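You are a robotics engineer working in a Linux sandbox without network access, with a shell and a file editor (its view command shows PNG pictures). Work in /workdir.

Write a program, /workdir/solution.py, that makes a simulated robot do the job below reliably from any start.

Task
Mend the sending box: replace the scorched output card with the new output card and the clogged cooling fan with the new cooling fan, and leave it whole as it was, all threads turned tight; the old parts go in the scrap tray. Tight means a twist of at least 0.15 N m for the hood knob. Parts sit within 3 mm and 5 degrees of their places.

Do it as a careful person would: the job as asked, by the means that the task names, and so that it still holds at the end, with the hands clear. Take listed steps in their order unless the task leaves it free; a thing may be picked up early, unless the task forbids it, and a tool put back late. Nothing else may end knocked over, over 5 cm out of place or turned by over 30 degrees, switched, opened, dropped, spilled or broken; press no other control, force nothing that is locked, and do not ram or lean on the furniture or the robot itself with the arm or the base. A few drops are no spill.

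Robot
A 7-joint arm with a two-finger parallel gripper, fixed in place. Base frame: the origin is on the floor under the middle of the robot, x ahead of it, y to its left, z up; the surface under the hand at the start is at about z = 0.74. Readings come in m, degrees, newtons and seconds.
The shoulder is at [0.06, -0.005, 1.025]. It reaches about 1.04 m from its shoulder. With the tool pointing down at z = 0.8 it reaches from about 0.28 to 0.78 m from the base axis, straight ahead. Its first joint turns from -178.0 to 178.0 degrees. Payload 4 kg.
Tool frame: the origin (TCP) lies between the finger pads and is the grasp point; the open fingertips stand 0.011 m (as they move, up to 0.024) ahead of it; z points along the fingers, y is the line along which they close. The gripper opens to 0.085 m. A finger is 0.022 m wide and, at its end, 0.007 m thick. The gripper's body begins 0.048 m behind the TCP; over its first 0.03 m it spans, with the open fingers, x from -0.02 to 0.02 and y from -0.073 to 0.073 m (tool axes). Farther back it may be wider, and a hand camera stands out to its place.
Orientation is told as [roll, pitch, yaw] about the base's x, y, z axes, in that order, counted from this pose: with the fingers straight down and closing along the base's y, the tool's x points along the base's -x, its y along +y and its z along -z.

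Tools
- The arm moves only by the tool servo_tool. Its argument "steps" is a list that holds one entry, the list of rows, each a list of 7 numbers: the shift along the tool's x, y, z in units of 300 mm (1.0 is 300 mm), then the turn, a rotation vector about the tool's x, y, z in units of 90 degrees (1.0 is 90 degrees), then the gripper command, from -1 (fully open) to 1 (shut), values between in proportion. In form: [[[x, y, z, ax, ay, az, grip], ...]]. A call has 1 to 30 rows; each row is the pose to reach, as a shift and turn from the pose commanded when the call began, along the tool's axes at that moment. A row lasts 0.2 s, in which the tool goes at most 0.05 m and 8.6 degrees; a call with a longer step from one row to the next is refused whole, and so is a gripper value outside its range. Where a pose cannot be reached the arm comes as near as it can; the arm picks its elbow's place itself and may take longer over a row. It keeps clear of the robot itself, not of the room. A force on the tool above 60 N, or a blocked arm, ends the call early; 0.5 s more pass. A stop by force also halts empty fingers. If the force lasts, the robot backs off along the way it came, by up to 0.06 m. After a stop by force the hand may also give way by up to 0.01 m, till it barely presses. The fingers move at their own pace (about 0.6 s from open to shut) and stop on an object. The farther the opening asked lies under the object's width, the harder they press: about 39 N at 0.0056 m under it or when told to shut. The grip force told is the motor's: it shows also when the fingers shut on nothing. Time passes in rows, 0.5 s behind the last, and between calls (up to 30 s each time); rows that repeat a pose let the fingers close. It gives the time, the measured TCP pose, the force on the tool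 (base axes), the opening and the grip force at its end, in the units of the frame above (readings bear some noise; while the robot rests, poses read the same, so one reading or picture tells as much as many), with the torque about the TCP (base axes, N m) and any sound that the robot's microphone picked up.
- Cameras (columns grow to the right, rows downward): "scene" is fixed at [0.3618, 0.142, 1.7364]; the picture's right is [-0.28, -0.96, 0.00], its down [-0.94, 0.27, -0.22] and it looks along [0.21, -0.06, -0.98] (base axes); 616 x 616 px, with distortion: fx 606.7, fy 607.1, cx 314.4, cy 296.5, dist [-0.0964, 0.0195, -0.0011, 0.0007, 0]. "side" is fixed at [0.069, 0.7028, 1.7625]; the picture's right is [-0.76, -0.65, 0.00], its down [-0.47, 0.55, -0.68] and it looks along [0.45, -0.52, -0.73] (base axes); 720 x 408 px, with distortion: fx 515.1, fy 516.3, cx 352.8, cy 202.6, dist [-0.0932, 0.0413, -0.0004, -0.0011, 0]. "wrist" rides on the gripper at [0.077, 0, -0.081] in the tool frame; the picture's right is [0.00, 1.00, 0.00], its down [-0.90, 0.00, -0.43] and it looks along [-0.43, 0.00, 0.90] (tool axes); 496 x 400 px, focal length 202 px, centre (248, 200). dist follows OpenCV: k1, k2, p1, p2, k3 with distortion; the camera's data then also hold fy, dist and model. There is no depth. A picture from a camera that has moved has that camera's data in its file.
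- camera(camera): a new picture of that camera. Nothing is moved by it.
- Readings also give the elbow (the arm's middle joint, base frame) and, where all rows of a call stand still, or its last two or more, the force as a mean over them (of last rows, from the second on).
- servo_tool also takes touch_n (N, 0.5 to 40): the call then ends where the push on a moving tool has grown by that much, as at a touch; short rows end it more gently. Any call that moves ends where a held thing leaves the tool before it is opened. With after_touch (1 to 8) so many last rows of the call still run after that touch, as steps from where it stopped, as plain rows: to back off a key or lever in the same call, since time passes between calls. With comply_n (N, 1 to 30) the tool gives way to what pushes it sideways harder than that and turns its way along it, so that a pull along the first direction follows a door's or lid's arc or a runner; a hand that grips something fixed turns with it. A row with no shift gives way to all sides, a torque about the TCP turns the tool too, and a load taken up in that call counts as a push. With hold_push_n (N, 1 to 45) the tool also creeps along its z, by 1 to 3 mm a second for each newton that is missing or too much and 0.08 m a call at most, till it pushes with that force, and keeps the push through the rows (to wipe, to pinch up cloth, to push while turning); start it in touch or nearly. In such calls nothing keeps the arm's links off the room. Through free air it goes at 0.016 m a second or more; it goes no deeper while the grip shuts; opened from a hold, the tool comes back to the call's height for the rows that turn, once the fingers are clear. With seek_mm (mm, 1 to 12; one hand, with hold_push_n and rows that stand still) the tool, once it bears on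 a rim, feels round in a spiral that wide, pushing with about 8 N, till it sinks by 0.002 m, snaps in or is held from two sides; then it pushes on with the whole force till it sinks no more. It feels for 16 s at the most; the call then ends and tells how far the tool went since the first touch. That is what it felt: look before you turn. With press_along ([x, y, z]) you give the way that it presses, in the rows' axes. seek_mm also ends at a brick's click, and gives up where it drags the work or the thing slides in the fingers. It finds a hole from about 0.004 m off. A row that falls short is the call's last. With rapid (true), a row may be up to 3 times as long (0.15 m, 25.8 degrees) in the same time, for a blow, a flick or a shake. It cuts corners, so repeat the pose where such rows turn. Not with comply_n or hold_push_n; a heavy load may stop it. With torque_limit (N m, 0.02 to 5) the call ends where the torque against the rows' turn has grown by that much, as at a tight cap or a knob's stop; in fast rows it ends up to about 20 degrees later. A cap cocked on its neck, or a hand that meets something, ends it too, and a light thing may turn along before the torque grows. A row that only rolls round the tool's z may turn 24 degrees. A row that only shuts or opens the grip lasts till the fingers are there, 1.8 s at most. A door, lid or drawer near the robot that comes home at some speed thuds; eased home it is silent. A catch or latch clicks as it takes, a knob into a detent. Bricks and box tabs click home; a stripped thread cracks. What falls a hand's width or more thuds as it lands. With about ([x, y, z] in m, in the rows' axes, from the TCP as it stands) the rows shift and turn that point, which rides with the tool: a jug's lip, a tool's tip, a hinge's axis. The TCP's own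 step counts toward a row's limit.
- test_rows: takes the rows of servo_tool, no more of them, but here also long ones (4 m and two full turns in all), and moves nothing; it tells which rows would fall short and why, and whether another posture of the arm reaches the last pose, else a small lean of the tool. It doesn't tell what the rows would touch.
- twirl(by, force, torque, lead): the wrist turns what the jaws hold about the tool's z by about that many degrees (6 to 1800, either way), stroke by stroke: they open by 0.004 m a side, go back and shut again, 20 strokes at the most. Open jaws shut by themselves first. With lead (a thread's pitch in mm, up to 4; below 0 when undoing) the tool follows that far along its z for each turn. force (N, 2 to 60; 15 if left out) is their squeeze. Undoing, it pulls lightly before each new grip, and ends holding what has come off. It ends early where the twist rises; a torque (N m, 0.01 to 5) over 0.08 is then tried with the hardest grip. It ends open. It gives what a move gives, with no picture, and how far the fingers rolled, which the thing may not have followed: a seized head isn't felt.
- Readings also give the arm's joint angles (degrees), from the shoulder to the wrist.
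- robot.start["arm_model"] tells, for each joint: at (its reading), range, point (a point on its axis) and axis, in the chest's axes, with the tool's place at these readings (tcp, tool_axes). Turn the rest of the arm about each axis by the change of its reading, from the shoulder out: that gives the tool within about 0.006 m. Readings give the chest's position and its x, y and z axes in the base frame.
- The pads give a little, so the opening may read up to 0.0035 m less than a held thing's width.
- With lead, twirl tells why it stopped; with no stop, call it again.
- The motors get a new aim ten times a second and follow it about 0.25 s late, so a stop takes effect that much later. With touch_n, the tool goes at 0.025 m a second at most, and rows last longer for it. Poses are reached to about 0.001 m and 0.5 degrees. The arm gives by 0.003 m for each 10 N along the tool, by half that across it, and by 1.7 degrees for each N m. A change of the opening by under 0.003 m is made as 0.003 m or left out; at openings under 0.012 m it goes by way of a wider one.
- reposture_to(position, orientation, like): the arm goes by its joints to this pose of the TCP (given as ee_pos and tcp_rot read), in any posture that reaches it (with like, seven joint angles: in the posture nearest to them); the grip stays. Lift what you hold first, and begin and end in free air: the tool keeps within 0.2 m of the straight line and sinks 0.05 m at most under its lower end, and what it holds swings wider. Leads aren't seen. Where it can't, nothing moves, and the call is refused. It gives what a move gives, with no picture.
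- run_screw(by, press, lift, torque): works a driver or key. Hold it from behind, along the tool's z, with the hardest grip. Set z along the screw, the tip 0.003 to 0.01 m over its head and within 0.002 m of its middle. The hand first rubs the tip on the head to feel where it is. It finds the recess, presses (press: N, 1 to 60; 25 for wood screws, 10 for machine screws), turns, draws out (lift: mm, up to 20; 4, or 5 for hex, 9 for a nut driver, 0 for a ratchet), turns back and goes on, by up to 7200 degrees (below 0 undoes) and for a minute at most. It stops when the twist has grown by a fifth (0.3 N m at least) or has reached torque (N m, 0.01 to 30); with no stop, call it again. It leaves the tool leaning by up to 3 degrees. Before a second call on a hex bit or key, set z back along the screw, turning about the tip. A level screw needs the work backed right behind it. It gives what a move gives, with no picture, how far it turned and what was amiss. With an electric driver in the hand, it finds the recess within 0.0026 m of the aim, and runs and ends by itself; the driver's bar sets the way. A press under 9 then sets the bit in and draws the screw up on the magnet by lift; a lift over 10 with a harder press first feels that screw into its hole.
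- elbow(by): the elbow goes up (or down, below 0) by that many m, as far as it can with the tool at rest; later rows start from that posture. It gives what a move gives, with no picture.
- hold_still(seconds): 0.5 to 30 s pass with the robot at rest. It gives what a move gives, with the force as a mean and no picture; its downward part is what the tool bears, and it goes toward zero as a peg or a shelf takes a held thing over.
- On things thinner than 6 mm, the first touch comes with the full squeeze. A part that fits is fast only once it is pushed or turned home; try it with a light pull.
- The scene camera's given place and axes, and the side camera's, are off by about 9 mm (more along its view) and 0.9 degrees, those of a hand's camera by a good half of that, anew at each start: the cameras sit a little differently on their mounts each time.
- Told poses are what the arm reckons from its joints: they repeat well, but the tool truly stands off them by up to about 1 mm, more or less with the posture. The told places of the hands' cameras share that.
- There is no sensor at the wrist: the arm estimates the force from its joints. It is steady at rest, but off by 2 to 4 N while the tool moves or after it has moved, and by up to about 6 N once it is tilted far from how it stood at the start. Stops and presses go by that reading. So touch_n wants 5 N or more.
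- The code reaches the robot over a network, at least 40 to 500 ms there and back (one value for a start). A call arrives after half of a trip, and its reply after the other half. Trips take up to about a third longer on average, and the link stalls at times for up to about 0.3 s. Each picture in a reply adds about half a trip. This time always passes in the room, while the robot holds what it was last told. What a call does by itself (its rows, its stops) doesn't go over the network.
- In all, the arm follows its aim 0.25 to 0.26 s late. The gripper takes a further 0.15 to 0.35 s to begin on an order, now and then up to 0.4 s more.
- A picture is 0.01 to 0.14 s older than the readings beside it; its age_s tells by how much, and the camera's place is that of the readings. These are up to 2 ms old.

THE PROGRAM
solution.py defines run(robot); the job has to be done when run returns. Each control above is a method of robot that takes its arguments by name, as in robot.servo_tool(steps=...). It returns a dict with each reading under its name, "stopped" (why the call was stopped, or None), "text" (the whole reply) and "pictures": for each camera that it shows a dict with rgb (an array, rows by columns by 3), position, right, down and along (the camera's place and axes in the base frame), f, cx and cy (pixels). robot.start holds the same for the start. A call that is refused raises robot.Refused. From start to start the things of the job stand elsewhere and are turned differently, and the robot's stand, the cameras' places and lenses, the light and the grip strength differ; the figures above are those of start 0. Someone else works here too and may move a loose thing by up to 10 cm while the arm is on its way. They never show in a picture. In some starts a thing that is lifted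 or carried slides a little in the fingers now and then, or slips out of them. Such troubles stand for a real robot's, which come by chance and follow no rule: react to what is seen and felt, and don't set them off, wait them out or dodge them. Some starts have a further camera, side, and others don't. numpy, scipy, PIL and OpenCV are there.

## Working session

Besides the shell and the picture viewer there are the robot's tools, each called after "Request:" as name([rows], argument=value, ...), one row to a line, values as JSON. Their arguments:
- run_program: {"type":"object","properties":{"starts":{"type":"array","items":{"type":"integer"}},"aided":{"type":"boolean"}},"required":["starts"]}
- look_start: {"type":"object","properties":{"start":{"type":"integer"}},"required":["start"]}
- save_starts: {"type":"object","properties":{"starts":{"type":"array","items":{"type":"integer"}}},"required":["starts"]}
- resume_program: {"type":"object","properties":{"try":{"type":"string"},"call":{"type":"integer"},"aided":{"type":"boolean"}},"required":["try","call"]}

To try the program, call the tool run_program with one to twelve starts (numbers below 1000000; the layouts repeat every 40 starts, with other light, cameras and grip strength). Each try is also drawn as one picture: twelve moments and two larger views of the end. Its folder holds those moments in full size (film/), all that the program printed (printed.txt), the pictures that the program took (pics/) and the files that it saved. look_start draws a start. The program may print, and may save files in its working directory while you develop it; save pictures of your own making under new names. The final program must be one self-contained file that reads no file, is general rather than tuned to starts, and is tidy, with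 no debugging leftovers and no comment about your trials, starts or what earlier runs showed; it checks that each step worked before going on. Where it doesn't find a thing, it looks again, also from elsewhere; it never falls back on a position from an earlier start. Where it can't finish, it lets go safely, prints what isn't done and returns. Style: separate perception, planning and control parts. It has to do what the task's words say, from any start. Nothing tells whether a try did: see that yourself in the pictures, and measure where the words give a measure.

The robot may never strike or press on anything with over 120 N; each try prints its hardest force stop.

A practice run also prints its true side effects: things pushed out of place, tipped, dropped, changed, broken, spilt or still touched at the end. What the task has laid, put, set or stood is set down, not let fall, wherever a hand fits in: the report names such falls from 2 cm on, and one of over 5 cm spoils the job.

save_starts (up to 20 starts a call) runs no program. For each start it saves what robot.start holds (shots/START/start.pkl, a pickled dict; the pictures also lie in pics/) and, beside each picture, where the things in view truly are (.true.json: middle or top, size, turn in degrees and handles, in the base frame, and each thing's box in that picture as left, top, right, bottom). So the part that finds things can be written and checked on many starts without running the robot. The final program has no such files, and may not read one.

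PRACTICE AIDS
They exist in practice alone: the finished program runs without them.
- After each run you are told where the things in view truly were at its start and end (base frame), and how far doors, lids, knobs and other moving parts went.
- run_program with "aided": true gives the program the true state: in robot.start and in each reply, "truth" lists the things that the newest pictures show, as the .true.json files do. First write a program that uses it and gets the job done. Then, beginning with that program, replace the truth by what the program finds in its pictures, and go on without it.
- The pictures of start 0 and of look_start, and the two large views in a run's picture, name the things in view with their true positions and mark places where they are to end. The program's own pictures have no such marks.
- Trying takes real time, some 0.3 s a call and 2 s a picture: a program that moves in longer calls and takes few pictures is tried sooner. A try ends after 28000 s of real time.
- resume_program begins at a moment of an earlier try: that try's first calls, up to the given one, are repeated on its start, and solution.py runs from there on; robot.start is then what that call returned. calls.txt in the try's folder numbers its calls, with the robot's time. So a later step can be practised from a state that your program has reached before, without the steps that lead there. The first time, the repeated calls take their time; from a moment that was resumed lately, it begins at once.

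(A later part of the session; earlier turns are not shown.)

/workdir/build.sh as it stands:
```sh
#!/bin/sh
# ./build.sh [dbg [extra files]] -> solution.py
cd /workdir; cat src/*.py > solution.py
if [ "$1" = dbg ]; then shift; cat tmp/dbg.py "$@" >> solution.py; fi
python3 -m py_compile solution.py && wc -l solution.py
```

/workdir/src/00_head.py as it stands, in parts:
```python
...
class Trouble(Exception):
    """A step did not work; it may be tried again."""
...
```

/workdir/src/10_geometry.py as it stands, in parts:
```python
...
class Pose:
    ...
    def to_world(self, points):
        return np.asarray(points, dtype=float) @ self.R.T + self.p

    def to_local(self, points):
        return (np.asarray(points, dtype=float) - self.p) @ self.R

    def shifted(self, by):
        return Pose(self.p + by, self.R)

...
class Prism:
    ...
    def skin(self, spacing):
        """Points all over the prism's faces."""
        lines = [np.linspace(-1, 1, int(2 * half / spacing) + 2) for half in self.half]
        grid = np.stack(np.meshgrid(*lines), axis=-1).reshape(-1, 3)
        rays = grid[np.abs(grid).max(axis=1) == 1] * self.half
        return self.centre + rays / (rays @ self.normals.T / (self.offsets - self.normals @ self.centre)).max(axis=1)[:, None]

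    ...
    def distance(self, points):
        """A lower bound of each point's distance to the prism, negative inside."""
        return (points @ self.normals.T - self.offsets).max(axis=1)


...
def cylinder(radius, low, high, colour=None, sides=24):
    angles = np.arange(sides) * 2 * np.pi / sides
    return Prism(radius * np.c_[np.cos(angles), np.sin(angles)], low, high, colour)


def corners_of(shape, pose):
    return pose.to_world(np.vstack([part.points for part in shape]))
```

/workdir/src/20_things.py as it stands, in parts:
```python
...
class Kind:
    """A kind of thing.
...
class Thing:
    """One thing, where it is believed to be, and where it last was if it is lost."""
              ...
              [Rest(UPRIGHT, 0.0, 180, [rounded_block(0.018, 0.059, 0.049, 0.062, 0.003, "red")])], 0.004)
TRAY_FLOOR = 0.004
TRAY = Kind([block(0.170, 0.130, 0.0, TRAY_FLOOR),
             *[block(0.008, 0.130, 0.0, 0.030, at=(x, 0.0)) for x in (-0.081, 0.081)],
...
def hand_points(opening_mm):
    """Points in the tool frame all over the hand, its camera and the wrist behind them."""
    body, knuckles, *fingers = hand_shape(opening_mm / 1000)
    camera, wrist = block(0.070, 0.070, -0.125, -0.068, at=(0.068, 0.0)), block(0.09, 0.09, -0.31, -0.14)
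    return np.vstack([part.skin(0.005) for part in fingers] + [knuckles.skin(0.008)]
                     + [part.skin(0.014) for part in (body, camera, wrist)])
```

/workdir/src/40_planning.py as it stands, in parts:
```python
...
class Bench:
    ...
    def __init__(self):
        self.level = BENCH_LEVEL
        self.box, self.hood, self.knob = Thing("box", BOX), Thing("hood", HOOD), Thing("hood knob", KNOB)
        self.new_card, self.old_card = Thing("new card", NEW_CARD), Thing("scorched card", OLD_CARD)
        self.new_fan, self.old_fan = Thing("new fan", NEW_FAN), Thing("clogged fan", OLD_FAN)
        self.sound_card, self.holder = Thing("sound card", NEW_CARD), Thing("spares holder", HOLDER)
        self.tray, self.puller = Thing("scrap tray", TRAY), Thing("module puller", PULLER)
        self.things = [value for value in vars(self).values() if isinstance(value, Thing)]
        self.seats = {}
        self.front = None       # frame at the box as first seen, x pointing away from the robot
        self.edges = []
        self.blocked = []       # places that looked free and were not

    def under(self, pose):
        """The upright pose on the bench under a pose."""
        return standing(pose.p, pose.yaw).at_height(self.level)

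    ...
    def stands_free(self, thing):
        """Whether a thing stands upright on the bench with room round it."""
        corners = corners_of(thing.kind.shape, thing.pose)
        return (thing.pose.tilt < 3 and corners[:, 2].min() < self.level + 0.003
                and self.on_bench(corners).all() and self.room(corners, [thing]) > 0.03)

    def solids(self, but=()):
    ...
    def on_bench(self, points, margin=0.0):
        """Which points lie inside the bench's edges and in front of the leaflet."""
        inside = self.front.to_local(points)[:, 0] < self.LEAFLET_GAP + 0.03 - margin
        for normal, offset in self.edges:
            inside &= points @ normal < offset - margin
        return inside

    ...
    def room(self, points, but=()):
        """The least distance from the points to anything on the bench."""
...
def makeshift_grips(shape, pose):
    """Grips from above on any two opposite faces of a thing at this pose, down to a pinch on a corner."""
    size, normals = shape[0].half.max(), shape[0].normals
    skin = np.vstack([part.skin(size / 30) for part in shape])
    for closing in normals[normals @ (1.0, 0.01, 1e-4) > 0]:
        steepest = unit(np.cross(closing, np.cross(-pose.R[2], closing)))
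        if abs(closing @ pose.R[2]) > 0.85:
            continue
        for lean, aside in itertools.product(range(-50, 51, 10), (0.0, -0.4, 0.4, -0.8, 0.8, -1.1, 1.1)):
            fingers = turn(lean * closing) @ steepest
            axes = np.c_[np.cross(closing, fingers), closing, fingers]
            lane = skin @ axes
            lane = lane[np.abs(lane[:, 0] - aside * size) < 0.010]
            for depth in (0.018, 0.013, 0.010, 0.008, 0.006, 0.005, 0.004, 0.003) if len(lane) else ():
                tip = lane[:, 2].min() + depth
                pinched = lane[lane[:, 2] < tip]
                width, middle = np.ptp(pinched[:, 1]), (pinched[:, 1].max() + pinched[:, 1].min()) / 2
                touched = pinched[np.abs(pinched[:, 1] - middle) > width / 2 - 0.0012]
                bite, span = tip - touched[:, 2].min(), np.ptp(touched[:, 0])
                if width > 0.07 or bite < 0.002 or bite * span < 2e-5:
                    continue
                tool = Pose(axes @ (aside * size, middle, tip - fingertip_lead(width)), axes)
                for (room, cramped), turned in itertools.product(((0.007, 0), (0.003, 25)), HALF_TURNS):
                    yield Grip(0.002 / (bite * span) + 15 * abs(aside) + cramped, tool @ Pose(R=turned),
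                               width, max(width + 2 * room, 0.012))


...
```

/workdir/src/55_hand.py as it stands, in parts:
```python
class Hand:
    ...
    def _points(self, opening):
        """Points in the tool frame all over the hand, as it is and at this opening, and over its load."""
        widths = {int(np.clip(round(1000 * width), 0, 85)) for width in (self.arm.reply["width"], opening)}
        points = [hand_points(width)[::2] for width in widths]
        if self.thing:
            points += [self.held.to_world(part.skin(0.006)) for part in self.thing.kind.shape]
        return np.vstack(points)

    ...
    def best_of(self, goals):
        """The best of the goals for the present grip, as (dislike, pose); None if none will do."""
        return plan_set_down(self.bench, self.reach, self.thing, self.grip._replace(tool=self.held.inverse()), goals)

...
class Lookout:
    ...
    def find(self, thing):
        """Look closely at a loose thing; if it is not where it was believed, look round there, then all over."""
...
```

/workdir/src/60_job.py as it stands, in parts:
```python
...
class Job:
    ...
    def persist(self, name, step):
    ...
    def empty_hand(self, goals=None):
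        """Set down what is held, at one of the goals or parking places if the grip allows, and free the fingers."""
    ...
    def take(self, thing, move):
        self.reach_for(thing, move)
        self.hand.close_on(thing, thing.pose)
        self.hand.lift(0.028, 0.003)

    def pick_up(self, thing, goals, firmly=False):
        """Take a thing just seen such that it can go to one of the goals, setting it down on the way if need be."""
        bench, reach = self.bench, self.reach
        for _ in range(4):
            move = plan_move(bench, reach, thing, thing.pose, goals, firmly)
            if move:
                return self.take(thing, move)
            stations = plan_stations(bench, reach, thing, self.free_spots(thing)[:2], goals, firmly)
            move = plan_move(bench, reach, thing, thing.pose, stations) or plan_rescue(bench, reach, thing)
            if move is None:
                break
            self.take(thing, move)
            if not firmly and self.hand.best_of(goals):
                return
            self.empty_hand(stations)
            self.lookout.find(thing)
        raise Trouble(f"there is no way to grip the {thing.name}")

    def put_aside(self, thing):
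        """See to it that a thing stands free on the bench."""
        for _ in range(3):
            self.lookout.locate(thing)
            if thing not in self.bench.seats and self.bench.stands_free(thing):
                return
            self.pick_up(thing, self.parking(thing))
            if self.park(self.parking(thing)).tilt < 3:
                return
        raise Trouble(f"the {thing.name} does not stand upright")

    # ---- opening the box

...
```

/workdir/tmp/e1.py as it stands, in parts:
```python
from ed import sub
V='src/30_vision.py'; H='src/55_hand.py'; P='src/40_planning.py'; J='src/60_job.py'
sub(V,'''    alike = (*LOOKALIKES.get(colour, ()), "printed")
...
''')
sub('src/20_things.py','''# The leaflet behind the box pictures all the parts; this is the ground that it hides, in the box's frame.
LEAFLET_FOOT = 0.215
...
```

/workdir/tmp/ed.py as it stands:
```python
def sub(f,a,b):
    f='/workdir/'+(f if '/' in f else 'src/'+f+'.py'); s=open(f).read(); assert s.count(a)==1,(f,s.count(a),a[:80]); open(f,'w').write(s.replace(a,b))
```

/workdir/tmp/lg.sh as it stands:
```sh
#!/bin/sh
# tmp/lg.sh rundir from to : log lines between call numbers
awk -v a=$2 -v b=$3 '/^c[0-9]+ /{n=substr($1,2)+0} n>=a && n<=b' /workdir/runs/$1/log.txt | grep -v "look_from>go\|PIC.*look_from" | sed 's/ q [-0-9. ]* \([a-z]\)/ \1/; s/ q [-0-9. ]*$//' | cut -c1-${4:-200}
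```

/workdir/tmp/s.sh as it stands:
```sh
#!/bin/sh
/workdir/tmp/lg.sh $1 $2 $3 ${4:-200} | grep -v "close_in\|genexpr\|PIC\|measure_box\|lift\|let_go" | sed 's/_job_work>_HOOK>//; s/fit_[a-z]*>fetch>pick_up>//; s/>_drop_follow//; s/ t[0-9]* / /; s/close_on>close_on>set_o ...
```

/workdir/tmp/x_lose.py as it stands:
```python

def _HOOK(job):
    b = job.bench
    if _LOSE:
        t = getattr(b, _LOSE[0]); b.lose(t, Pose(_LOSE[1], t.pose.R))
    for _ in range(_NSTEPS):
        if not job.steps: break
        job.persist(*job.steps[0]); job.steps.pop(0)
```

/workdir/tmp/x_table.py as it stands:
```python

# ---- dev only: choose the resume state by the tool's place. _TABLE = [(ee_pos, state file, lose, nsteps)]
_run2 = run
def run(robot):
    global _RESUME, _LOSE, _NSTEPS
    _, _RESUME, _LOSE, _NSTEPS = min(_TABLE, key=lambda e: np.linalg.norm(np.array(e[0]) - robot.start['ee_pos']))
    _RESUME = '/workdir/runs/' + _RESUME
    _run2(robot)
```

```bash
cd /workdir && rm -rf old7 && cp -r src old7 && cat > tmp/e.py <<'E'
exec(open('/workdir/tmp/ed.py').read())
sub('20_things','''TRAY_FLOOR = 0.004
''','''HAND_ROOM = Kind([cylinder(0.06, -0.004, -0.003)], [], 0.0)     # a patch of the bench that is to be kept free
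TRAY_FLOOR = 0.004
''')
sub('40_planning','''        self.things = [value''','''        self.hand_room = Thing("room for the hand", HAND_ROOM)
        self.things = [value''')
sub('40_planning','''        corners = corners_of(thing.kind.shape, thing.pose)
        return (thing.pose.tilt < 3 and corners[:, 2].min() < self.level + 0.003
                and self.on_bench(corners).all() and self.room(corners, [thing]) > 0.03)
''','''        points = thing.pose.to_world(skin_of(thing.kind.shape, 0.01))
        return (thing.pose.tilt < 3 and points[:, 2].min() < self.level + 0.003
                and self.on_bench(points).all() and self.room(points, [thing]) > 0.03)

    def in_hand_room(self, thing):
        """Whether a thing stands loose on or beside the patch that is to be kept free."""
        if thing.pose is None or thing in self.seats:
            return False
        points = self.hand_room.pose.to_local(thing.pose.to_world(skin_of(thing.kind.shape, 0.01)))
        return HAND_ROOM.shape[0].distance(points).min() < 0.015
''')
sub('10_geometry','''def corners_of(shape, pose):
    return pose.to_world(np.vstack([part.points for part in shape]))
''','''def corners_of(shape, pose):
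    return pose.to_world(np.vstack([part.points for part in shape]))


def skin_of(shape, spacing):
    return np.vstack([part.skin(spacing) for part in shape])
''')
sub('40_planning','''np.vstack([part.skin(size / 30) for part in shape])''','''skin_of(shape, size / 30)''')
sub('55_hand','''            points += [self.held.to_world(part.skin(0.006)) for part in self.thing.kind.shape]
''','''            points.append(self.held.to_world(skin_of(self.thing.kind.shape, 0.006)))
''')
sub('20_things','''    return np.vstack([part.skin(0.005) for part in fingers] + [knuckles.skin(0.008)]
                     + [part.skin(0.014) for part in (body, camera, wrist)])
''','''    return np.vstack([skin_of(fingers, 0.005), knuckles.skin(0.008), skin_of((body, camera, wrist), 0.014)])
''')
sub('60_job','''            if move is None:
                break
            self.take(thing, move)
            if not firmly and self.hand.best_of(goals):
                return
            self.empty_hand(stations)
            self.lookout.find(thing)
        raise Trouble(f"there is no way to grip the {thing.name}")
''','''            if move is None:
                self.make_room(thing, thing.pose)
                raise Trouble(f"there was no way to grip the {thing.name}")
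            self.take(thing, move)
            if not firmly and self.hand.best_of(goals):
                return
            self.empty_hand(stations)
            self.lookout.find(thing)
        self.make_room(thing, goals[0][1].shifted(-0.12 * bench.front.R[:, 0]))
        raise Trouble(f"there was no way to bring the {thing.name} to its place")

    def make_room(self, thing, place):
        """Move the parked and spare things away from a place where the hand needs room to handle a thing."""
        bench = self.bench
        if bench.hand_room.pose is None:
            bench.hand_room.pose = bench.under(place)
            for other in (bench.hood, bench.new_fan, bench.knob):
                if other is not thing and bench.in_hand_room(other):
                    self.persist(f"move the {other.name} out of the way", functools.partial(self.put_aside, other))
            bench.hand_room.pose = None
''')
E
python3 tmp/e.py && grep -n "skin(" src/*.py; cat > tmp/r.py <<'E'
_TABLE=[((0.6971, -0.1597, 0.9079),'045_start119/state_c54.pkl',('old_card',(.69,-.16,.89)),1)]
E
./build.sh dbg tmp/r.py tmp/x_lose.py tmp/x_table.py
```

```text
src/10_geometry.py:164:    def skin(self, spacing):
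src/10_geometry.py:206:    return np.vstack([part.skin(spacing) for part in shape])
src/20_things.py:157:    return np.vstack([skin_of(fingers, 0.005), knuckles.skin(0.008), skin_of((body, camera, wrist), 0.014)])
2191 solution.py
```

Request:
resume_program(try="045_start119", call=68, aided=true)

```text
start 119: the program ran to its end; ended at 571 s after 67 calls; force stops 0; side effects: none; picture: runs/046_start119/film.png
truly, at the start (base frame, m): cooling fan middle [0.662, 0.168, 0.765], turned 64.0 degrees; sending box hood middle [0.675, -0.02, 0.787], turned -90.0 degrees; output card middle [0.584, 0.152, 0.766], turned -91.0 degrees; hood knob middle [0.675, -0.02, 0.835], turned -90.0 degrees; scrap tray top [0.68, -0.255, 0.744], turned -90.0 degrees; spares holder middle [0.584, 0.152, 0.751], turned -91.0 degrees; sending box middle [0.675, -0.02, 0.788], turned -90.0 degrees
truly, at the end (base frame, m): cooling fan middle [0.662, 0.168, 0.765], turned 64.0 degrees; sending box hood middle [0.507, -0.38, 0.78], turned -90.0 degrees; output card middle [0.7, 0.026, 0.779], turned -90.0 degrees; output card middle [0.584, 0.152, 0.766], turned -91.0 degrees; hood knob middle [0.545, -0.04, 0.748], turned -103.0 degrees; scorched output card middle [0.629, -0.255, 0.747], turned -89.0 degrees; clogged cooling fan middle [0.675, -0.082, 0.78], turned -90.0 degrees; scrap tray top [0.68, -0.255, 0.744], turned -90.0 degrees; scrap tray middle [0.68, -0.255, 0.755], turned -90.0 degrees; sending box middle [0.675, -0.02, 0.788], turned -90.0 degrees; module puller middle [0.81, -0.04, 0.772], turned 180.0 degrees; cloth middle [0.662, -0.52, 0.762], its own corners [[0.555, -0.475, 0.745], [0.606, -0.544, 0.741], [0.706, -0.607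, 0.741], [0.667, -0.461, 0.742]], 23% lying open; sending box leaflet middle [0.955, -0.035, 0.873], turned -89.0 degrees
[c36] put the scorched card in the scrap tray: there was no way to grip the scorched card
[c66] The box is mended.
```

```bash
cd /workdir && cat tmp/x_inject.py
```

```text
# ---- dev only: let things fall on the way, to practise the recovery
_DROP = globals().get('_DROP', {})   # step name fragment -> probability
_rng = None; _done = set(); _follow = Arm.follow
def _drop_follow(self, poses, **options):
    global _rng
    job = _S['job']
    if _rng is None: _rng = np.random.default_rng(int(abs(job.robot.start['ee_pos'][1]) * 1e4) + globals().get('_SEED', 0))
    name = job.steps[0][0] if job.steps else ''
    f = _sys._getframe(2)
    if self.holding and job.hand.thing and not options and f.f_code.co_name == 'go' and name not in _done and len(poses) > 6:
        _done.add(name)
        if _rng.random() < max([p for k, p in _DROP.items() if k in name] + [0]):
            n = int(_rng.integers(1, len(poses)))
            _follow(self, poses[:n]); w = self.holding
            self.opening, self.holding = w + 0.008, None
            _log('INJECT drop', job.hand.thing.name, n, len(poses), _P(self.aim @ job.hand.held))
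            _follow(self, [self.aim] * 4); self.opening = 0.0; _follow(self, poses[n:n + 1] + poses[n:n + 1])
            self._forget_aim()
            raise Dropped('injected drop of ' + job.hand.thing.name)
    return _follow(self, poses, **options)
Arm.follow = _drop_follow
```

```bash
cd /workdir && cat > tmp/r.py <<'E'
_DROP={'new card':1.0,'scorched card':0.7,'new fan':0.8,'clogged':0.4}; _SEED=5
E
./build.sh dbg tmp/r.py tmp/x_inject.py
```

```text
2197 solution.py
```

Request:
run_program(starts=[128,130,133,124,125,126,127,129], aided=true)

```text
start 128: the program ran to its end; ended at 1458 s after 354 calls; force stops 0; side effects: none; picture: runs/047_start128/film.png
truly, at the start (base frame, m): cooling fan middle [0.459, 0.087, 0.765], turned -29.0 degrees; sending box hood middle [0.625, 0.03, 0.787], turned -90.0 degrees; output card middle [0.786, 0.217, 0.766], turned -92.0 degrees; hood knob middle [0.625, 0.03, 0.835], turned -90.0 degrees; scrap tray top [0.63, -0.205, 0.744], turned -90.0 degrees; sending box middle [0.625, 0.03, 0.788], turned -90.0 degrees; scrap tray middle [0.63, -0.205, 0.755], turned -90.0 degrees; module puller middle [0.76, 0.01, 0.772], turned 180.0 degrees
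truly, at the end (base frame, m): cooling fan middle [0.625, -0.032, 0.78], turned -90.0 degrees; sending box hood middle [0.625, 0.029, 0.787], turned -90.0 degrees; output card middle [0.598, 0.076, 0.779], turned -89.0 degrees; hood knob middle [0.624, 0.03, 0.835], turned 66.0 degrees; scorched output card middle [0.664, -0.205, 0.747], turned 90.0 degrees; clogged cooling fan middle [0.593, -0.205, 0.769], turned 0.0 degrees; scrap tray top [0.63, -0.205, 0.744], turned -90.0 degrees; sending box middle [0.624, 0.03, 0.788], turned -90.0 degrees; module puller middle [0.76, 0.01, 0.772], turned 180.0 degrees; scrap tray middle [0.63, -0.205, 0.755], turned -90.0 degrees; spares holder middle [0.786, 0.218, 0.751], turned -92.0 degrees; sending box leaflet middle [0.928, -0.067, 0.873], turned -84.0 degrees
[c71] put the scorched card in the scrap tray: injected drop of scorched card
[c142] fit the new card: injected drop of new card
[c172] fit the new card: the held thing slipped out of the fingers
[c254] fit the new fan: the held thing slipped out of the fingers
[c353] The box is mended.

start 130: the program ran to its end; ended at 1387 s after 378 calls; force stops 0; side effects: none; picture: runs/047_start130/film.png
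truly, at the start (base frame, m): cooling fan middle [0.39, -0.066, 0.765], turned -63.0 degrees; sending box hood middle [0.575, -0.07, 0.787], turned -90.0 degrees; output card middle [0.524, 0.137, 0.766], turned -83.0 degrees; hood knob middle [0.575, -0.07, 0.835], turned -90.0 degrees; scrap tray top [0.58, -0.305, 0.744], turned -90.0 degrees; scrap tray middle [0.58, -0.305, 0.755], turned -90.0 degrees
truly, at the end (base frame, m): cooling fan middle [0.576, -0.132, 0.78], turned 90.0 degrees; sending box hood middle [0.575, -0.07, 0.787], turned -89.0 degrees; output card middle [0.548, -0.024, 0.779], turned 90.0 degrees; hood knob middle [0.575, -0.07, 0.835], turned 85.0 degrees; scorched output card middle [0.618, -0.306, 0.747], turned 2.0 degrees; clogged cooling fan middle [0.543, -0.305, 0.769], turned 0.0 degrees; scrap tray top [0.58, -0.305, 0.744], turned -90.0 degrees; sending box middle [0.575, -0.07, 0.788], turned -90.0 degrees; module puller middle [0.71, -0.09, 0.772], turned 180.0 degrees; spares holder middle [0.524, 0.137, 0.751], turned -83.0 degrees; sending box leaflet middle [0.862, -0.031, 0.873], turned -93.0 degrees; scrap tray middle [0.58, -0.305, 0.755], turned -90.0 degrees
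[c90] fit the new card: injected drop of new card
[c189] fit the new card: there was no way to bring the new card to its place
[c251] put the clogged fan in the scrap tray: injected drop of clogged fan
[c377] The box is mended.

start 133: the program ran to its end; ended at 1587 s after 465 calls; force stops 0; side effects: sender fan worn was dropped, not set down; picture: runs/047_start133/film.png
truly, at the start (base frame, m): cooling fan middle [0.515, -0.026, 0.765], turned 126.0 degrees; sending box hood middle [0.675, -0.12, 0.787], turned -90.0 degrees; output card middle [0.701, 0.065, 0.766], turned -100.0 degrees; hood knob middle [0.675, -0.12, 0.835], turned -90.0 degrees; scrap tray top [0.68, -0.355, 0.744], turned -90.0 degrees; spares holder middle [0.7, 0.065, 0.751], turned -100.0 degrees
truly, at the end (base frame, m): cooling fan middle [0.674, -0.182, 0.78], turned 90.0 degrees; sending box hood middle [0.675, -0.12, 0.787], turned -90.0 degrees; output card middle [0.648, -0.074, 0.778], turned -90.0 degrees; hood knob middle [0.674, -0.12, 0.835], turned 52.0 degrees; scorched output card middle [0.642, -0.358, 0.747], turned -1.0 degrees; clogged cooling fan middle [0.726, -0.356, 0.751], turned -176.0 degrees; scrap tray top [0.68, -0.355, 0.744], turned -90.0 degrees; sending box middle [0.674, -0.12, 0.788], turned -90.0 degrees; module puller middle [0.81, -0.14, 0.772], turned 180.0 degrees; spares holder middle [0.701, 0.065, 0.751], turned -101.0 degrees; scrap tray middle [0.68, -0.355, 0.755], turned -90.0 degrees; sending box leaflet middle [0.999, -0.184, 0.873], turned -89.0 degrees
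[c68] put the scorched card in the scrap tray: injected drop of scorched card
[c124] fit the new card: injected drop of new card
[c237] fit the new card: there was no way to bring the new card to its place
[c249] fit the new card: the held thing slipped out of the fingers
[c294] fit the new card: the held thing slipped out of the fingers
[c361] put the clogged fan in the scrap tray: injected drop of clogged fan
[c464] The box is mended.

start 124: the program ran to its end; ended at 1497 s after 397 calls; force stops 0; side effects: none; picture: runs/047_start124/film.png
truly, at the start (base frame, m): cooling fan middle [0.791, 0.216, 0.765], turned 128.0 degrees; sending box hood middle [0.725, 0.03, 0.787], turned -90.0 degrees; output card middle [0.656, 0.248, 0.766], turned -101.0 degrees; hood knob middle [0.725, 0.03, 0.835], turned -90.0 degrees; scrap tray top [0.73, -0.205, 0.744], turned -90.0 degrees
truly, at the end (base frame, m): cooling fan middle [0.723, -0.033, 0.78], turned -91.0 degrees; sending box hood middle [0.724, 0.029, 0.787], turned -90.0 degrees; output card middle [0.698, 0.075, 0.779], turned -91.0 degrees; hood knob middle [0.724, 0.029, 0.835], turned -102.0 degrees; scorched output card middle [0.693, -0.202, 0.747], turned 178.0 degrees; clogged cooling fan middle [0.768, -0.205, 0.751], turned -136.0 degrees; scrap tray top [0.73, -0.205, 0.744], turned -90.0 degrees; sending box middle [0.724, 0.029, 0.788], turned -90.0 degrees; module puller middle [0.86, 0.01, 0.772], turned 180.0 degrees; spares holder middle [0.657, 0.248, 0.751], turned -101.0 degrees; scrap tray middle [0.73, -0.205, 0.755], turned -90.0 degrees; sending box leaflet middle [1.022, -0.032, 0.873], turned -87.0 degrees
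[c67] put the scorched card in the scrap tray: the held thing slipped out of the fingers
[c124] fit the new card: injected drop of new card
[c186] put the clogged fan in the scrap tray: the held thing slipped out of the fingers
[c216] put the clogged fan in the scrap tray: the clogged fan sits too awkwardly in the fingers
[c227] put the clogged fan in the scrap tray: the clogged fan or something near it is no longer where it was
[c239] put the clogged fan in the scrap tray: the held thing slipped out of the fingers
[c338] screw the hood knob on tight: the hood knob or something near it is no longer where it was
[c396] The box is mended.

start 125: the program ran to its end; ended at 1527 s after 419 calls; force stops 0; side effects: none; picture: runs/047_start125/film.png
truly, at the start (base frame, m): cooling fan middle [0.617, 0.221, 0.765], turned -119.0 degrees; sending box hood middle [0.675, -0.07, 0.787], turned -90.0 degrees; output card middle [0.792, 0.17, 0.766], turned -73.0 degrees; hood knob middle [0.675, -0.07, 0.835], turned -90.0 degrees; scrap tray top [0.68, -0.305, 0.744], turned -90.0 degrees
truly, at the end (base frame, m): cooling fan middle [0.675, -0.132, 0.78], turned -89.0 degrees; sending box hood middle [0.675, -0.07, 0.787], turned -90.0 degrees; output card middle [0.648, -0.024, 0.779], turned -89.0 degrees; hood knob middle [0.674, -0.07, 0.835], turned -92.0 degrees; scorched output card middle [0.731, -0.304, 0.747], turned 90.0 degrees; clogged cooling fan middle [0.643, -0.306, 0.769], turned -90.0 degrees; scrap tray top [0.68, -0.306, 0.744], turned -89.0 degrees; sending box middle [0.674, -0.07, 0.788], turned -90.0 degrees; module puller middle [0.81, -0.09, 0.772], turned 180.0 degrees; scrap tray middle [0.68, -0.306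, 0.755], turned -89.0 degrees; sending box leaflet middle [0.975, -0.154, 0.873], turned -90.0 degrees; spares holder middle [0.791, 0.17, 0.751], turned -73.0 degrees
[c69] put the scorched card in the scrap tray: injected drop of scorched card
[c126] fit the new card: injected drop of new card
[c161] fit the new card: the arm fell short of its goal
[c162] The arm keeps its posture: it found no way there; nothing moved
[c174] fit the new card: the new card or something near it is no longer where it was
[c266] put the clogged fan in the scrap tray: injected drop of clogged fan
[c319] fit the new fan: injected drop of new fan
[c417] The box is mended.

start 126: the program ran to its end; ended at 1152 s after 310 calls; force stops 0; side effects: none; picture: runs/047_start126/film.png
truly, at the start (base frame, m): cooling fan middle [0.485, 0.197, 0.765], turned -8.0 degrees; sending box hood middle [0.675, 0.03, 0.787], turned -90.0 degrees; output card middle [0.663, 0.212, 0.766], turned -93.0 degrees; hood knob middle [0.675, 0.03, 0.835], turned -90.0 degrees; scrap tray top [0.68, -0.205, 0.744], turned -90.0 degrees; cloth middle [0.662, -0.47, 0.762], its own corners [[0.555, -0.424, 0.745], [0.606, -0.494, 0.741], [0.706, -0.557, 0.741], [0.667, -0.411, 0.742]], 23% lying open; scrap tray middle [0.68, -0.205, 0.755], turned -90.0 degrees
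truly, at the end (base frame, m): cooling fan middle [0.675, -0.032, 0.78], turned -89.0 degrees; sending box hood middle [0.675, 0.03, 0.787], turned -89.0 degrees; output card middle [0.648, 0.076, 0.779], turned -89.0 degrees; hood knob middle [0.674, 0.03, 0.835], turned 54.0 degrees; scorched output card middle [0.718, -0.203, 0.747], turned 179.0 degrees; clogged cooling fan middle [0.643, -0.205, 0.769], turned 0.0 degrees; scrap tray top [0.68, -0.205, 0.744], turned -90.0 degrees; sending box middle [0.674, 0.03, 0.788], turned -89.0 degrees; module puller middle [0.81, 0.01, 0.772], turned 180.0 degrees; spares holder middle [0.663, 0.212, 0.751], turned -93.0 degrees; sending box leaflet middle [0.954, 0.019, 0.873], turned -93.0 degrees; scrap tray middle [0.68, -0.205, 0.755], turned -90.0 degrees
[c67] put the scorched card in the scrap tray: the held thing slipped out of the fingers
[c124] fit the new card: injected drop of new card
[c209] fit the new fan: injected drop of new fan
[c309] The box is mended.

start 127: the program ran to its end; ended at 1182 s after 323 calls; force stops 0; side effects: none; picture: runs/047_start127/film.png
truly, at the start (base frame, m): cooling fan middle [0.54, 0.089, 0.765], turned -66.0 degrees; sending box hood middle [0.675, 0.03, 0.787], turned -90.0 degrees; output card middle [0.744, 0.254, 0.766], turned -114.0 degrees; hood knob middle [0.675, 0.03, 0.835], turned -90.0 degrees; scrap tray top [0.68, -0.205, 0.744], turned -90.0 degrees
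truly, at the end (base frame, m): cooling fan middle [0.675, -0.032, 0.78], turned -89.0 degrees; sending box hood middle [0.675, 0.03, 0.787], turned -89.0 degrees; output card middle [0.648, 0.076, 0.779], turned -90.0 degrees; hood knob middle [0.674, 0.03, 0.835], turned 115.0 degrees; scorched output card middle [0.713, -0.205, 0.747], turned 90.0 degrees; clogged cooling fan middle [0.641, -0.204, 0.769], turned 0.0 degrees; scrap tray top [0.68, -0.205, 0.744], turned -90.0 degrees; sending box middle [0.674, 0.03, 0.788], turned -89.0 degrees; module puller middle [0.81, 0.01, 0.772], turned 180.0 degrees; sending box leaflet middle [0.968, 0.085, 0.873], turned -88.0 degrees; spares holder middle [0.745, 0.253, 0.751], turned -114.0 degrees; scrap tray middle [0.68, -0.205, 0.755], turned -90.0 degrees
[c68] put the scorched card in the scrap tray: injected drop of scorched card
[c139] fit the new card: injected drop of new card
[c223] fit the new fan: injected drop of new fan
[c322] The box is mended.

start 129: the program ran to its end; ended at 1253 s after 339 calls; force stops 0; side effects: none; picture: runs/047_start129/film.png
truly, at the start (base frame, m): cooling fan middle [0.709, 0.238, 0.765], turned 99.0 degrees; sending box hood middle [0.625, 0.03, 0.787], turned -90.0 degrees; output card middle [0.6, 0.26, 0.766], turned -54.0 degrees; hood knob middle [0.625, 0.03, 0.835], turned -90.0 degrees; scrap tray top [0.63, -0.205, 0.744], turned -90.0 degrees; sending box middle [0.625, 0.03, 0.788], turned -90.0 degrees; spares holder middle [0.6, 0.26, 0.751], turned -54.0 degrees; module puller middle [0.76, 0.01, 0.772], turned 180.0 degrees
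truly, at the end (base frame, m): cooling fan middle [0.625, -0.032, 0.78], turned 91.0 degrees; sending box hood middle [0.625, 0.03, 0.787], turned -90.0 degrees; output card middle [0.598, 0.076, 0.778], turned -89.0 degrees; hood knob middle [0.624, 0.03, 0.835], turned 66.0 degrees; scorched output card middle [0.668, -0.18, 0.747], turned 0.0 degrees; clogged cooling fan middle [0.593, -0.205, 0.769], turned 0.0 degrees; scrap tray top [0.63, -0.205, 0.744], turned -90.0 degrees; sending box middle [0.624, 0.03, 0.788], turned -89.0 degrees; module puller middle [0.76, 0.01, 0.772], turned 180.0 degrees; sending box leaflet middle [0.919, 0.097, 0.873], turned -87.0 degrees; spares holder middle [0.6, 0.26, 0.751], turned -54.0 degrees; scrap tray middle [0.63, -0.205, 0.755], turned -90.0 degrees
[c69] put the scorched card in the scrap tray: injected drop of scorched card
[c122] fit the new card: injected drop of new card
[c206] fit the new fan: injected drop of new fan
[c280] screw the hood knob on tight: the hood knob or something near it is no longer where it was
[c338] The box is mended.
```

```bash
cd /workdir; for r in "045_start117 117 150" "047_start133 360 385" "047_start124 238 262"; do echo == $r; tmp/s.sh $r 150 | grep -v "^    fit\|search OLD" | head -24; done
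```

```text
== 045_start117 117 150
c118 scrap>go [0.7329, -0.1639, 0.8803] [0.7, 11.8, 108.4] F [-1.4, -0.7, 1.0] w 0.0 24.6 the held thing left the tool
PRINT put the clogged fan in the scrap tray: the held thing slipped out of the fingers
    search_tumbled OLD_FAN [ 625.5 -156.3  746.5] y3.5 t88.6 score 0.93 supp 0.73
    search_tumbled OLD_FAN [ 625.9 -155.7  747.3] y93.8 t91.5 score 0.94 supp 0.81
    plan_move clogged fan w 50/62 dislike 144 yaw -176 lean [-0.97 14.96]
c141 scrap>pick_up>go [0.6423, -0.1547, 0.8087] [-0.3, -14.8, -176.2] F [-0.2, -0.3, 2.5] w 0.0619 0.0
c146 scrap>pick_up>take>close [0.6312, -0.1554, 0.7657] [-0.3, -14.8, -176.2] F [-0.7, -2.3, 1.6] w 0.05 30.9
c148 scrap>go [0.7296, -0.2688, 0.8634] [-1.8, -1.6, 44.4] F [-2.2, -1.8, -0.6] w 0.05 30.6
c149 scrap>go [0.7632, -0.305, 0.85] [0.0, -14.9, 0.3] F [-1.3, -0.6, 1.5] w 0.05 30.7
== 047_start133 360 385
c360 scrap>go [0.717, -0.3541, 0.8805] [-0.1, 10.0, -180.0] F [0.7, 0.8, -0.7] w 0.0588 0.1 heard: thud
c361 scrap>go [0.717, -0.3541, 0.8805] [-0.2, 10.0, -180.0] F [0.6, 0.8, -0.6] w 0.0 31.6
PRINT put the clogged fan in the scrap tray: injected drop of clogged fan
    search_tumbled OLD_FAN [ 726.9 -355.2  752.1] y-90.7 t89.6 score 0.92 supp 0.79
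    search_tumbled OLD_FAN [ 727.  -355.2  751.5] y-90.7 t89.7 score 0.85 supp 0.86
=== done put the clogged fan in the scrap tray c383
== 047_start124 238 262
c239 scrap>go [0.5774, 0.0967, 0.8452] [0.0, 15.1, 179.9] F [-0.1, 0.7, -2.5] w 0.0256 2.9 the held thing left the
PRINT put the clogged fan in the scrap tray: the held thing slipped out of the fingers
    search_tumbled OLD_FAN [582.1  98.  749.9] y-90.4 t91.5 score 0.93 supp 0.73
    search_tumbled OLD_FAN [583.   96.7 746.6] y-0.2 t90.5 score 0.89 supp 0.78
    plan_move clogged fan w 50/62 dislike 42 yaw 180 lean [ -0.05 -15.  ]
c262 scrap>pick_up>go [0.567, 0.097, 0.8083] [-0.1, 14.8, 179.9] F [-1.0, 0.6, -2.2] w 0.0624 0.0
```

```bash
cd /workdir && tmp/s.sh 047_start125 150 176 210 | head -60
```

```text
c150 go [0.6249, 0.0144, 0.8643] [-0.1, 0.2, 161.5] F [0.3, 1.7, 0.4] w 0.062 0.1
c151 go [0.6235, -0.0204, 0.8563] [-15.2, -34.9, 24.9] F [-1.7, 3.7, 3.3] w 0.062 0.1
c152 go [0.6237, -0.0254, 0.8057] [-2.2, -49.8, 2.2] F [0.9, 5.2, 3.0] w 0.062 0.0
c157 take>close [0.6586, -0.0251, 0.7776] [-2.3, -50.0, 2.5] F [-0.6, 3.0, 7.6] w 0.0561 33.6
c159 lower>go [0.6059, -0.0118, 0.8742] [-0.9, 0.2, 112.9] F [-0.5, 1.3, -0.2] w 0.0561 34.0
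c160 lower>go [0.5483, 0.0022, 0.8742] [0.8, 5.8, -124.8] F [1.5, 3.1, -1.0] w 0.0561 33.3 out of reach, approached as far as the arm can: row 28 (row 28
c161 lower>go [0.5478, 0.0009, 0.8748] [0.9, 5.9, -124.9] F [1.6, 4.2, -0.6] w 0.0561 33.3 out of reach, approached as far as the arm can: row 1 (row 1: 
PRINT fit the new card: the arm fell short of its goal
c162 lower>go>unwind [0.5458, 0.0017, 0.9557] [0.5, 5.5, -125.4] F [1.0, 2.1, 0.7] w 0.0561 33.6 out of reach, approached as far as the arm can: row 5 (row 5: joint 6, 7 at its
PRINT The arm keeps its posture: it found no way there; nothing moved
c163 lower>go [0.529, 0.0107, 0.8144] [-0.3, 8.6, -179.9] F [-1.1, 2.3, -1.1] w 0.0561 33.5
c164 lower>feel [0.5289, 0.0109, 0.7816] [-0.3, 8.6, -179.9] F [1.7, 3.6, 1.5] w 0.0561 34.1 TOUCH
    height_over 2.0 off [-1.24 -0.56]
    search NEW_CARD [543.   11.1 742.7] y178.4 t84.0 score 0.99 supp 0.99
    plan_move new card None
    plan_move new card w 56/68 dislike 161 yaw 178 lean [0.03 1.  ]
c173 go [0.5361, 0.0116, 0.8049] [-0.3, -0.9, 178.2] F [1.3, 3.4, 0.6] w 0.068 0.0
PRINT fit the new card: the new card or something near it is no longer where it was
```

```bash
cd /workdir && grep -E "^c1(4[6-9]|5[0-9]|6[0-4]) " runs/047_start125/log.txt | cut -c1-330; cat src/50_control.py
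```

```text
c146 t612 fit_part>fetch>find>inspect>look_from>go>_drop_follow [0.741, 0.0357, 0.8719] [-0.2, 0.0, -137.1] F [0.7, 3.8, -1.3] w 0.0848 0.2 q -1.6 82.4 39.6 
c147 PIC 46 fit_part>fetch>find>inspect>look_from
c148 t615 fit_part>fetch>find>inspect>look_from>go>_drop_follow [0.6262, 0.0498, 0.8722] [-0.2, -0.2, -57.1] F [1.9, 2.5, -0.7] w 0.0848 0.1 q -20.2 63.6 106.5 
c149 PIC 47 fit_part>fetch>find>inspect>look_from
c150 t652 fit_part>fetch>pick_up>take>reach_for>go>_drop_follow [0.6249, 0.0144, 0.8643] [-0.1, 0.2, 161.5] F [0.3, 1.7, 0.4] w 0.062 0.1 q 16.2 61.1 -10.6 
c151 t659 fit_part>fetch>pick_up>take>reach_for>go>_drop_follow [0.6235, -0.0204, 0.8563] [-15.2, -34.9, 24.9] F [-1.7, 3.7, 3.3] w 0.062 0.1 q 27.6 18.8 -39.2 
c152 t662 fit_part>fetch>pick_up>take>reach_for>go>_drop_follow [0.6237, -0.0254, 0.8057] [-2.2, -49.8, 2.2] F [0.9, 5.2, 3.0] w 0.062 0.0 q 35.5 51.4 -33.4 
c153 PIC 48 fit_part>fetch>pick_up>take>reach_for>confirm
c154 t663 fit_part>fetch>pick_up>take>reach_for>close_in>_drop_follow [0.6357, -0.0258, 0.7955] [-2.2, -49.8, 2.2] F [-0.5, 5.3, 3.8] w 0.062 0.0 q 34.9 50.9 -34.0 
c155 t666 fit_part>fetch>pick_up>take>reach_for>close_in>feel>_drop_follow [0.6573, -0.0251, 0.7769] [-2.3, -49.8, 2.2] F [-1.0, 5.3, 5.7] w 0.062 0.1 q 33.9 49.7 -35.1 
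c156 t667 fit_part>fetch>pick_up>take>reach_for>close_in>move>_drop_follow [0.6573, -0.0251, 0.7769] [-2.3, -49.8, 2.2] F [-1.0, 5.5, 5.8] w 0.0617 0.1 q 33.9 49.7 -35.1 
c157 t668 fit_part>fetch>pick_up>take>close_on>close_on>set_opening>_drop_follow [0.6586, -0.0251, 0.7776] [-2.3, -50.0, 2.5] F [-0.6, 3.0, 7.6] w 0.0561 33.6 q 33.9 50.1 -35.0 
c158 t671 fit_part>fetch>pick_up>take>lift>_drop_follow [0.6578, -0.0255, 0.8047] [-2.2, -50.0, 2.5] F [-1.4, 3.0, 0.9] w 0.0561 33.5 q 34.4 46.7 -35.5 
c159 t679 fit_part>fetch>pick_up>empty_hand>park>lower>go>_drop_follow [0.6059, -0.0118, 0.8742] [-0.9, 0.2, 112.9] F [-0.5, 1.3, -0.2] w 0.0561 34.0 q -66.3 -75.5 76.9 
c160 t685 fit_part>fetch>pick_up>empty_hand>park>lower>go>_drop_follow [0.5483, 0.0022, 0.8742] [0.8, 5.8, -124.8] F [1.5, 3.1, -1.0] w 0.0561 33.3 q -122.9 -117.3 175.1 out of reach, approached as far as the arm can: row 28 (row 28: joint 6, 7 at its end (1 is at the shoulder); short by 0.001 m and 3.0 degrees)
c161 t686 fit_part>fetch>pick_up>empty_hand>park>lower>go>_drop_follow [0.5478, 0.0009, 0.8748] [0.9, 5.9, -124.9] F [1.6, 4.2, -0.6] w 0.0561 33.3 q -122.9 -117.3 175.1 out of reach, approached as far as the arm can: row 1 (row 1: joint 6, 7 at its end (1 is at the shoulder); short by 0.002 m and 4.0 degrees)
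c162 t688 empty_hand>park>lower>go>unwind>_drop_follow [0.5458, 0.0017, 0.9557] [0.5, 5.5, -125.4] F [1.0, 2.1, 0.7] w 0.0561 33.6 q -123.3 -117.6 175.3 out of reach, approached as far as the arm can: row 5 (row 5: joint 6, 7 at its end (1 is at the shoulder); short by 0.01 m and 1.0 degrees)
c163 t692 empty_hand>park>lower>go>_drop_follow [0.529, 0.0107, 0.8144] [-0.3, 8.6, -179.9] F [-1.1, 2.3, -1.1] w 0.0561 33.5 q -95.8 -88.9 112.6 
c164 t696 empty_hand>park>lower>feel>_drop_follow [0.5289, 0.0109, 0.7816] [-0.3, 8.6, -179.9] F [1.7, 3.6, 1.5] w 0.0561 34.1 q -92.6 -86.8 111.6 stopped in row 19: TOUCH
# ======================================================================
# Control
# ======================================================================

class Arm:
    """Moves the tool by poses in the base frame and watches over what it holds."""

    GIVE = 0.0003       # m that the arm yields for each N along the tool

    def __init__(self, robot):
        self.robot = robot
        self.mount = CAMERA_MOUNT
        self.opening = robot.start["width"]
        self.holding = None     # width of the held thing
        self._read(robot.start)
        self._forget_aim()
        self._camera_bias = told_eye(robot.start["pictures"]["wrist"]).p - (self.pose @ CAMERA_MOUNT).p

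    def _read(self, reply):
        self.reply = reply
        self.pose = Pose(reply["ee_pos"],
                         Rotation.from_euler("xyz", reply["tcp_rot"], degrees=True).as_matrix() @ FINGERS_DOWN)
        self.force = vec(*reply["ft_force"])
        self.stopped = reply["stopped"] or ""
        if self.holding and ("left the tool" in self.stopped or reply["width"] < self.holding - 0.0055):
            self.holding = None
            self._forget_aim()
            raise Dropped("the held thing slipped out of the fingers")

    def _forget_aim(self):
        """Rows count from the commanded pose, which is not told: start to estimate it anew."""
        self.aim, self._readings = self.pose, 0

    def _refine_aim(self):
        self._readings += 1
        gain = max(1 / self._readings, 0.12)
        self.aim = Pose(self.aim.p + gain * (self.pose.p - self.aim.p),
                        turn(gain * rotvec(self.pose.R @ self.aim.R.T)) @ self.aim.R)

    @property
    def roll(self):
        return self.reply["joint angles"][6]

    def heard(self, sound):
        return any(line.startswith("heard") and sound in line for line in self.reply["text"].splitlines())

    def follow(self, poses, **options):
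        """Go through the poses, one a row. Returns False if the robot stopped on the way."""
        grip = float(np.clip(1 - 2 * self.opening / FULL_OPENING, -1, 1))
        while poses:
            steps = [self.aim.inverse() @ pose for pose in poses[:30]]
            steps = steps[:1] + list(itertools.takewhile(lambda step: np.linalg.norm(rotvec(step.R)) < 165, steps[1:]))
            rows = [[*map(float, step.p / 0.3), *map(float, rotvec(step.R) / 90), grip] for step in steps]
            start, self.aim, poses = self.aim, poses[len(rows) - 1], poses[len(rows):]
            self._read(self.robot.servo_tool(steps=[rows], **options))
            if self.stopped:
                line = unit(self.aim.p - start.p)
                self.aim = self.aim.shifted(line * (line @ (self.pose.p - self.aim.p)))
                if "touch_n" not in options or self.aim.gap(self.pose)[0] > 0.003:
                    self._forget_aim()
                return False
        return True

    def travel(self, poses):
        """Go through poses in free air and come to rest at the last."""
        goal = poses[-1]
        for _ in range(2):
            if not self.follow([*poses, goal]):
                raise Trouble("the arm was stopped: " + self.stopped)
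            distance, angle = self.pose.gap(goal)
            if distance < 0.004 and angle < 2:
                return self._refine_aim()
            self._forget_aim()
            if np.linalg.norm(self.force) > 10 or distance > 0.02:
                break
            poses = self.line_to(goal, 0.004)
        raise Trouble("the arm fell short of its goal")

    def line_to(self, goal, step):
        start = self.aim
        distance, angle = start.gap(goal)
        count = int(np.ceil(max(1, distance / step, angle / 4)))
        swing = rotvec(goal.R @ start.R.T)
        return [Pose(start.p + (goal.p - start.p) * t, turn(swing * t) @ start.R) for t in np.arange(1, count + 1) / count]

    def move(self, goal, step=0.01):
        self.travel(self.line_to(goal, step))

    def feel(self, goal, step=0.002, force=6):
        """Move straight toward the goal until something is touched. Returns whether it was."""
        return not self.follow(self.line_to(goal, step), touch_n=force)

    def seek(self, push):
        """Press down and feel round in a spiral until the held thing finds its hole."""
        self.follow([self.aim] * 2, hold_push_n=push, seek_mm=5, press_along=[*map(float, self.aim.R.T @ -UP)])
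        self._forget_aim()

    def press(self, force, sound):
        """Press down step by step until just past the sound, or until the force is reached; then ease off."""
        heard = False
        for _ in range(15):
            last = heard
            self.follow([self.aim.raised(-0.003 if last else -0.002)] * 2)
            heard = heard or self.heard(sound)
            if last or self.force[2] > force:
                break
        self.follow([self.aim.raised(min(self.GIVE * max(self.force[2] - 4, 0), 0.015))] * 2)
        return heard

    def reposture(self, position, bearing):
        """Go by the joints to a place in free air, with the elbow over the arm and the wrist mid-range."""
        try:
            self._read(self.robot.reposture_to(position=[*map(float, position)], orientation=[0, 0, wrap(bearing + 180)],
                                               like=[bearing, 20, 0, 85, 0, 75, 0]))
        except self.robot.Refused as reason:
            print(f"The arm keeps its posture: {reason}")
        self._forget_aim()

    def set_opening(self, opening):
        self.opening, self.holding = opening, None
        self.follow([self.aim] * 2)

    def close_on(self, width):
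        """Shut the fingers. Returns whether they stopped on something of that width."""
        self.set_opening(0.0)
        if max(width - 0.004, 0.0008) < self.reply["width"] < width + 0.003:
            self.holding = width
        return self.holding is not None

    def twirl(self, **options):
        self.holding = None
        self._read(self.robot.twirl(**options))
        self._forget_aim()
        self.opening = 0.0 if self.reply["grip_force"] > 5 else self.reply["width"]

    def look(self, camera="wrist"):
        data = self.robot.camera(camera=camera)["pictures"][camera]
        if camera != "wrist":
            return Picture(data)
        tool = told_eye(data).shifted(-self._camera_bias) @ CAMERA_MOUNT.inverse()
        return Picture(data, tool, self.mount, self.reply["width"])
```

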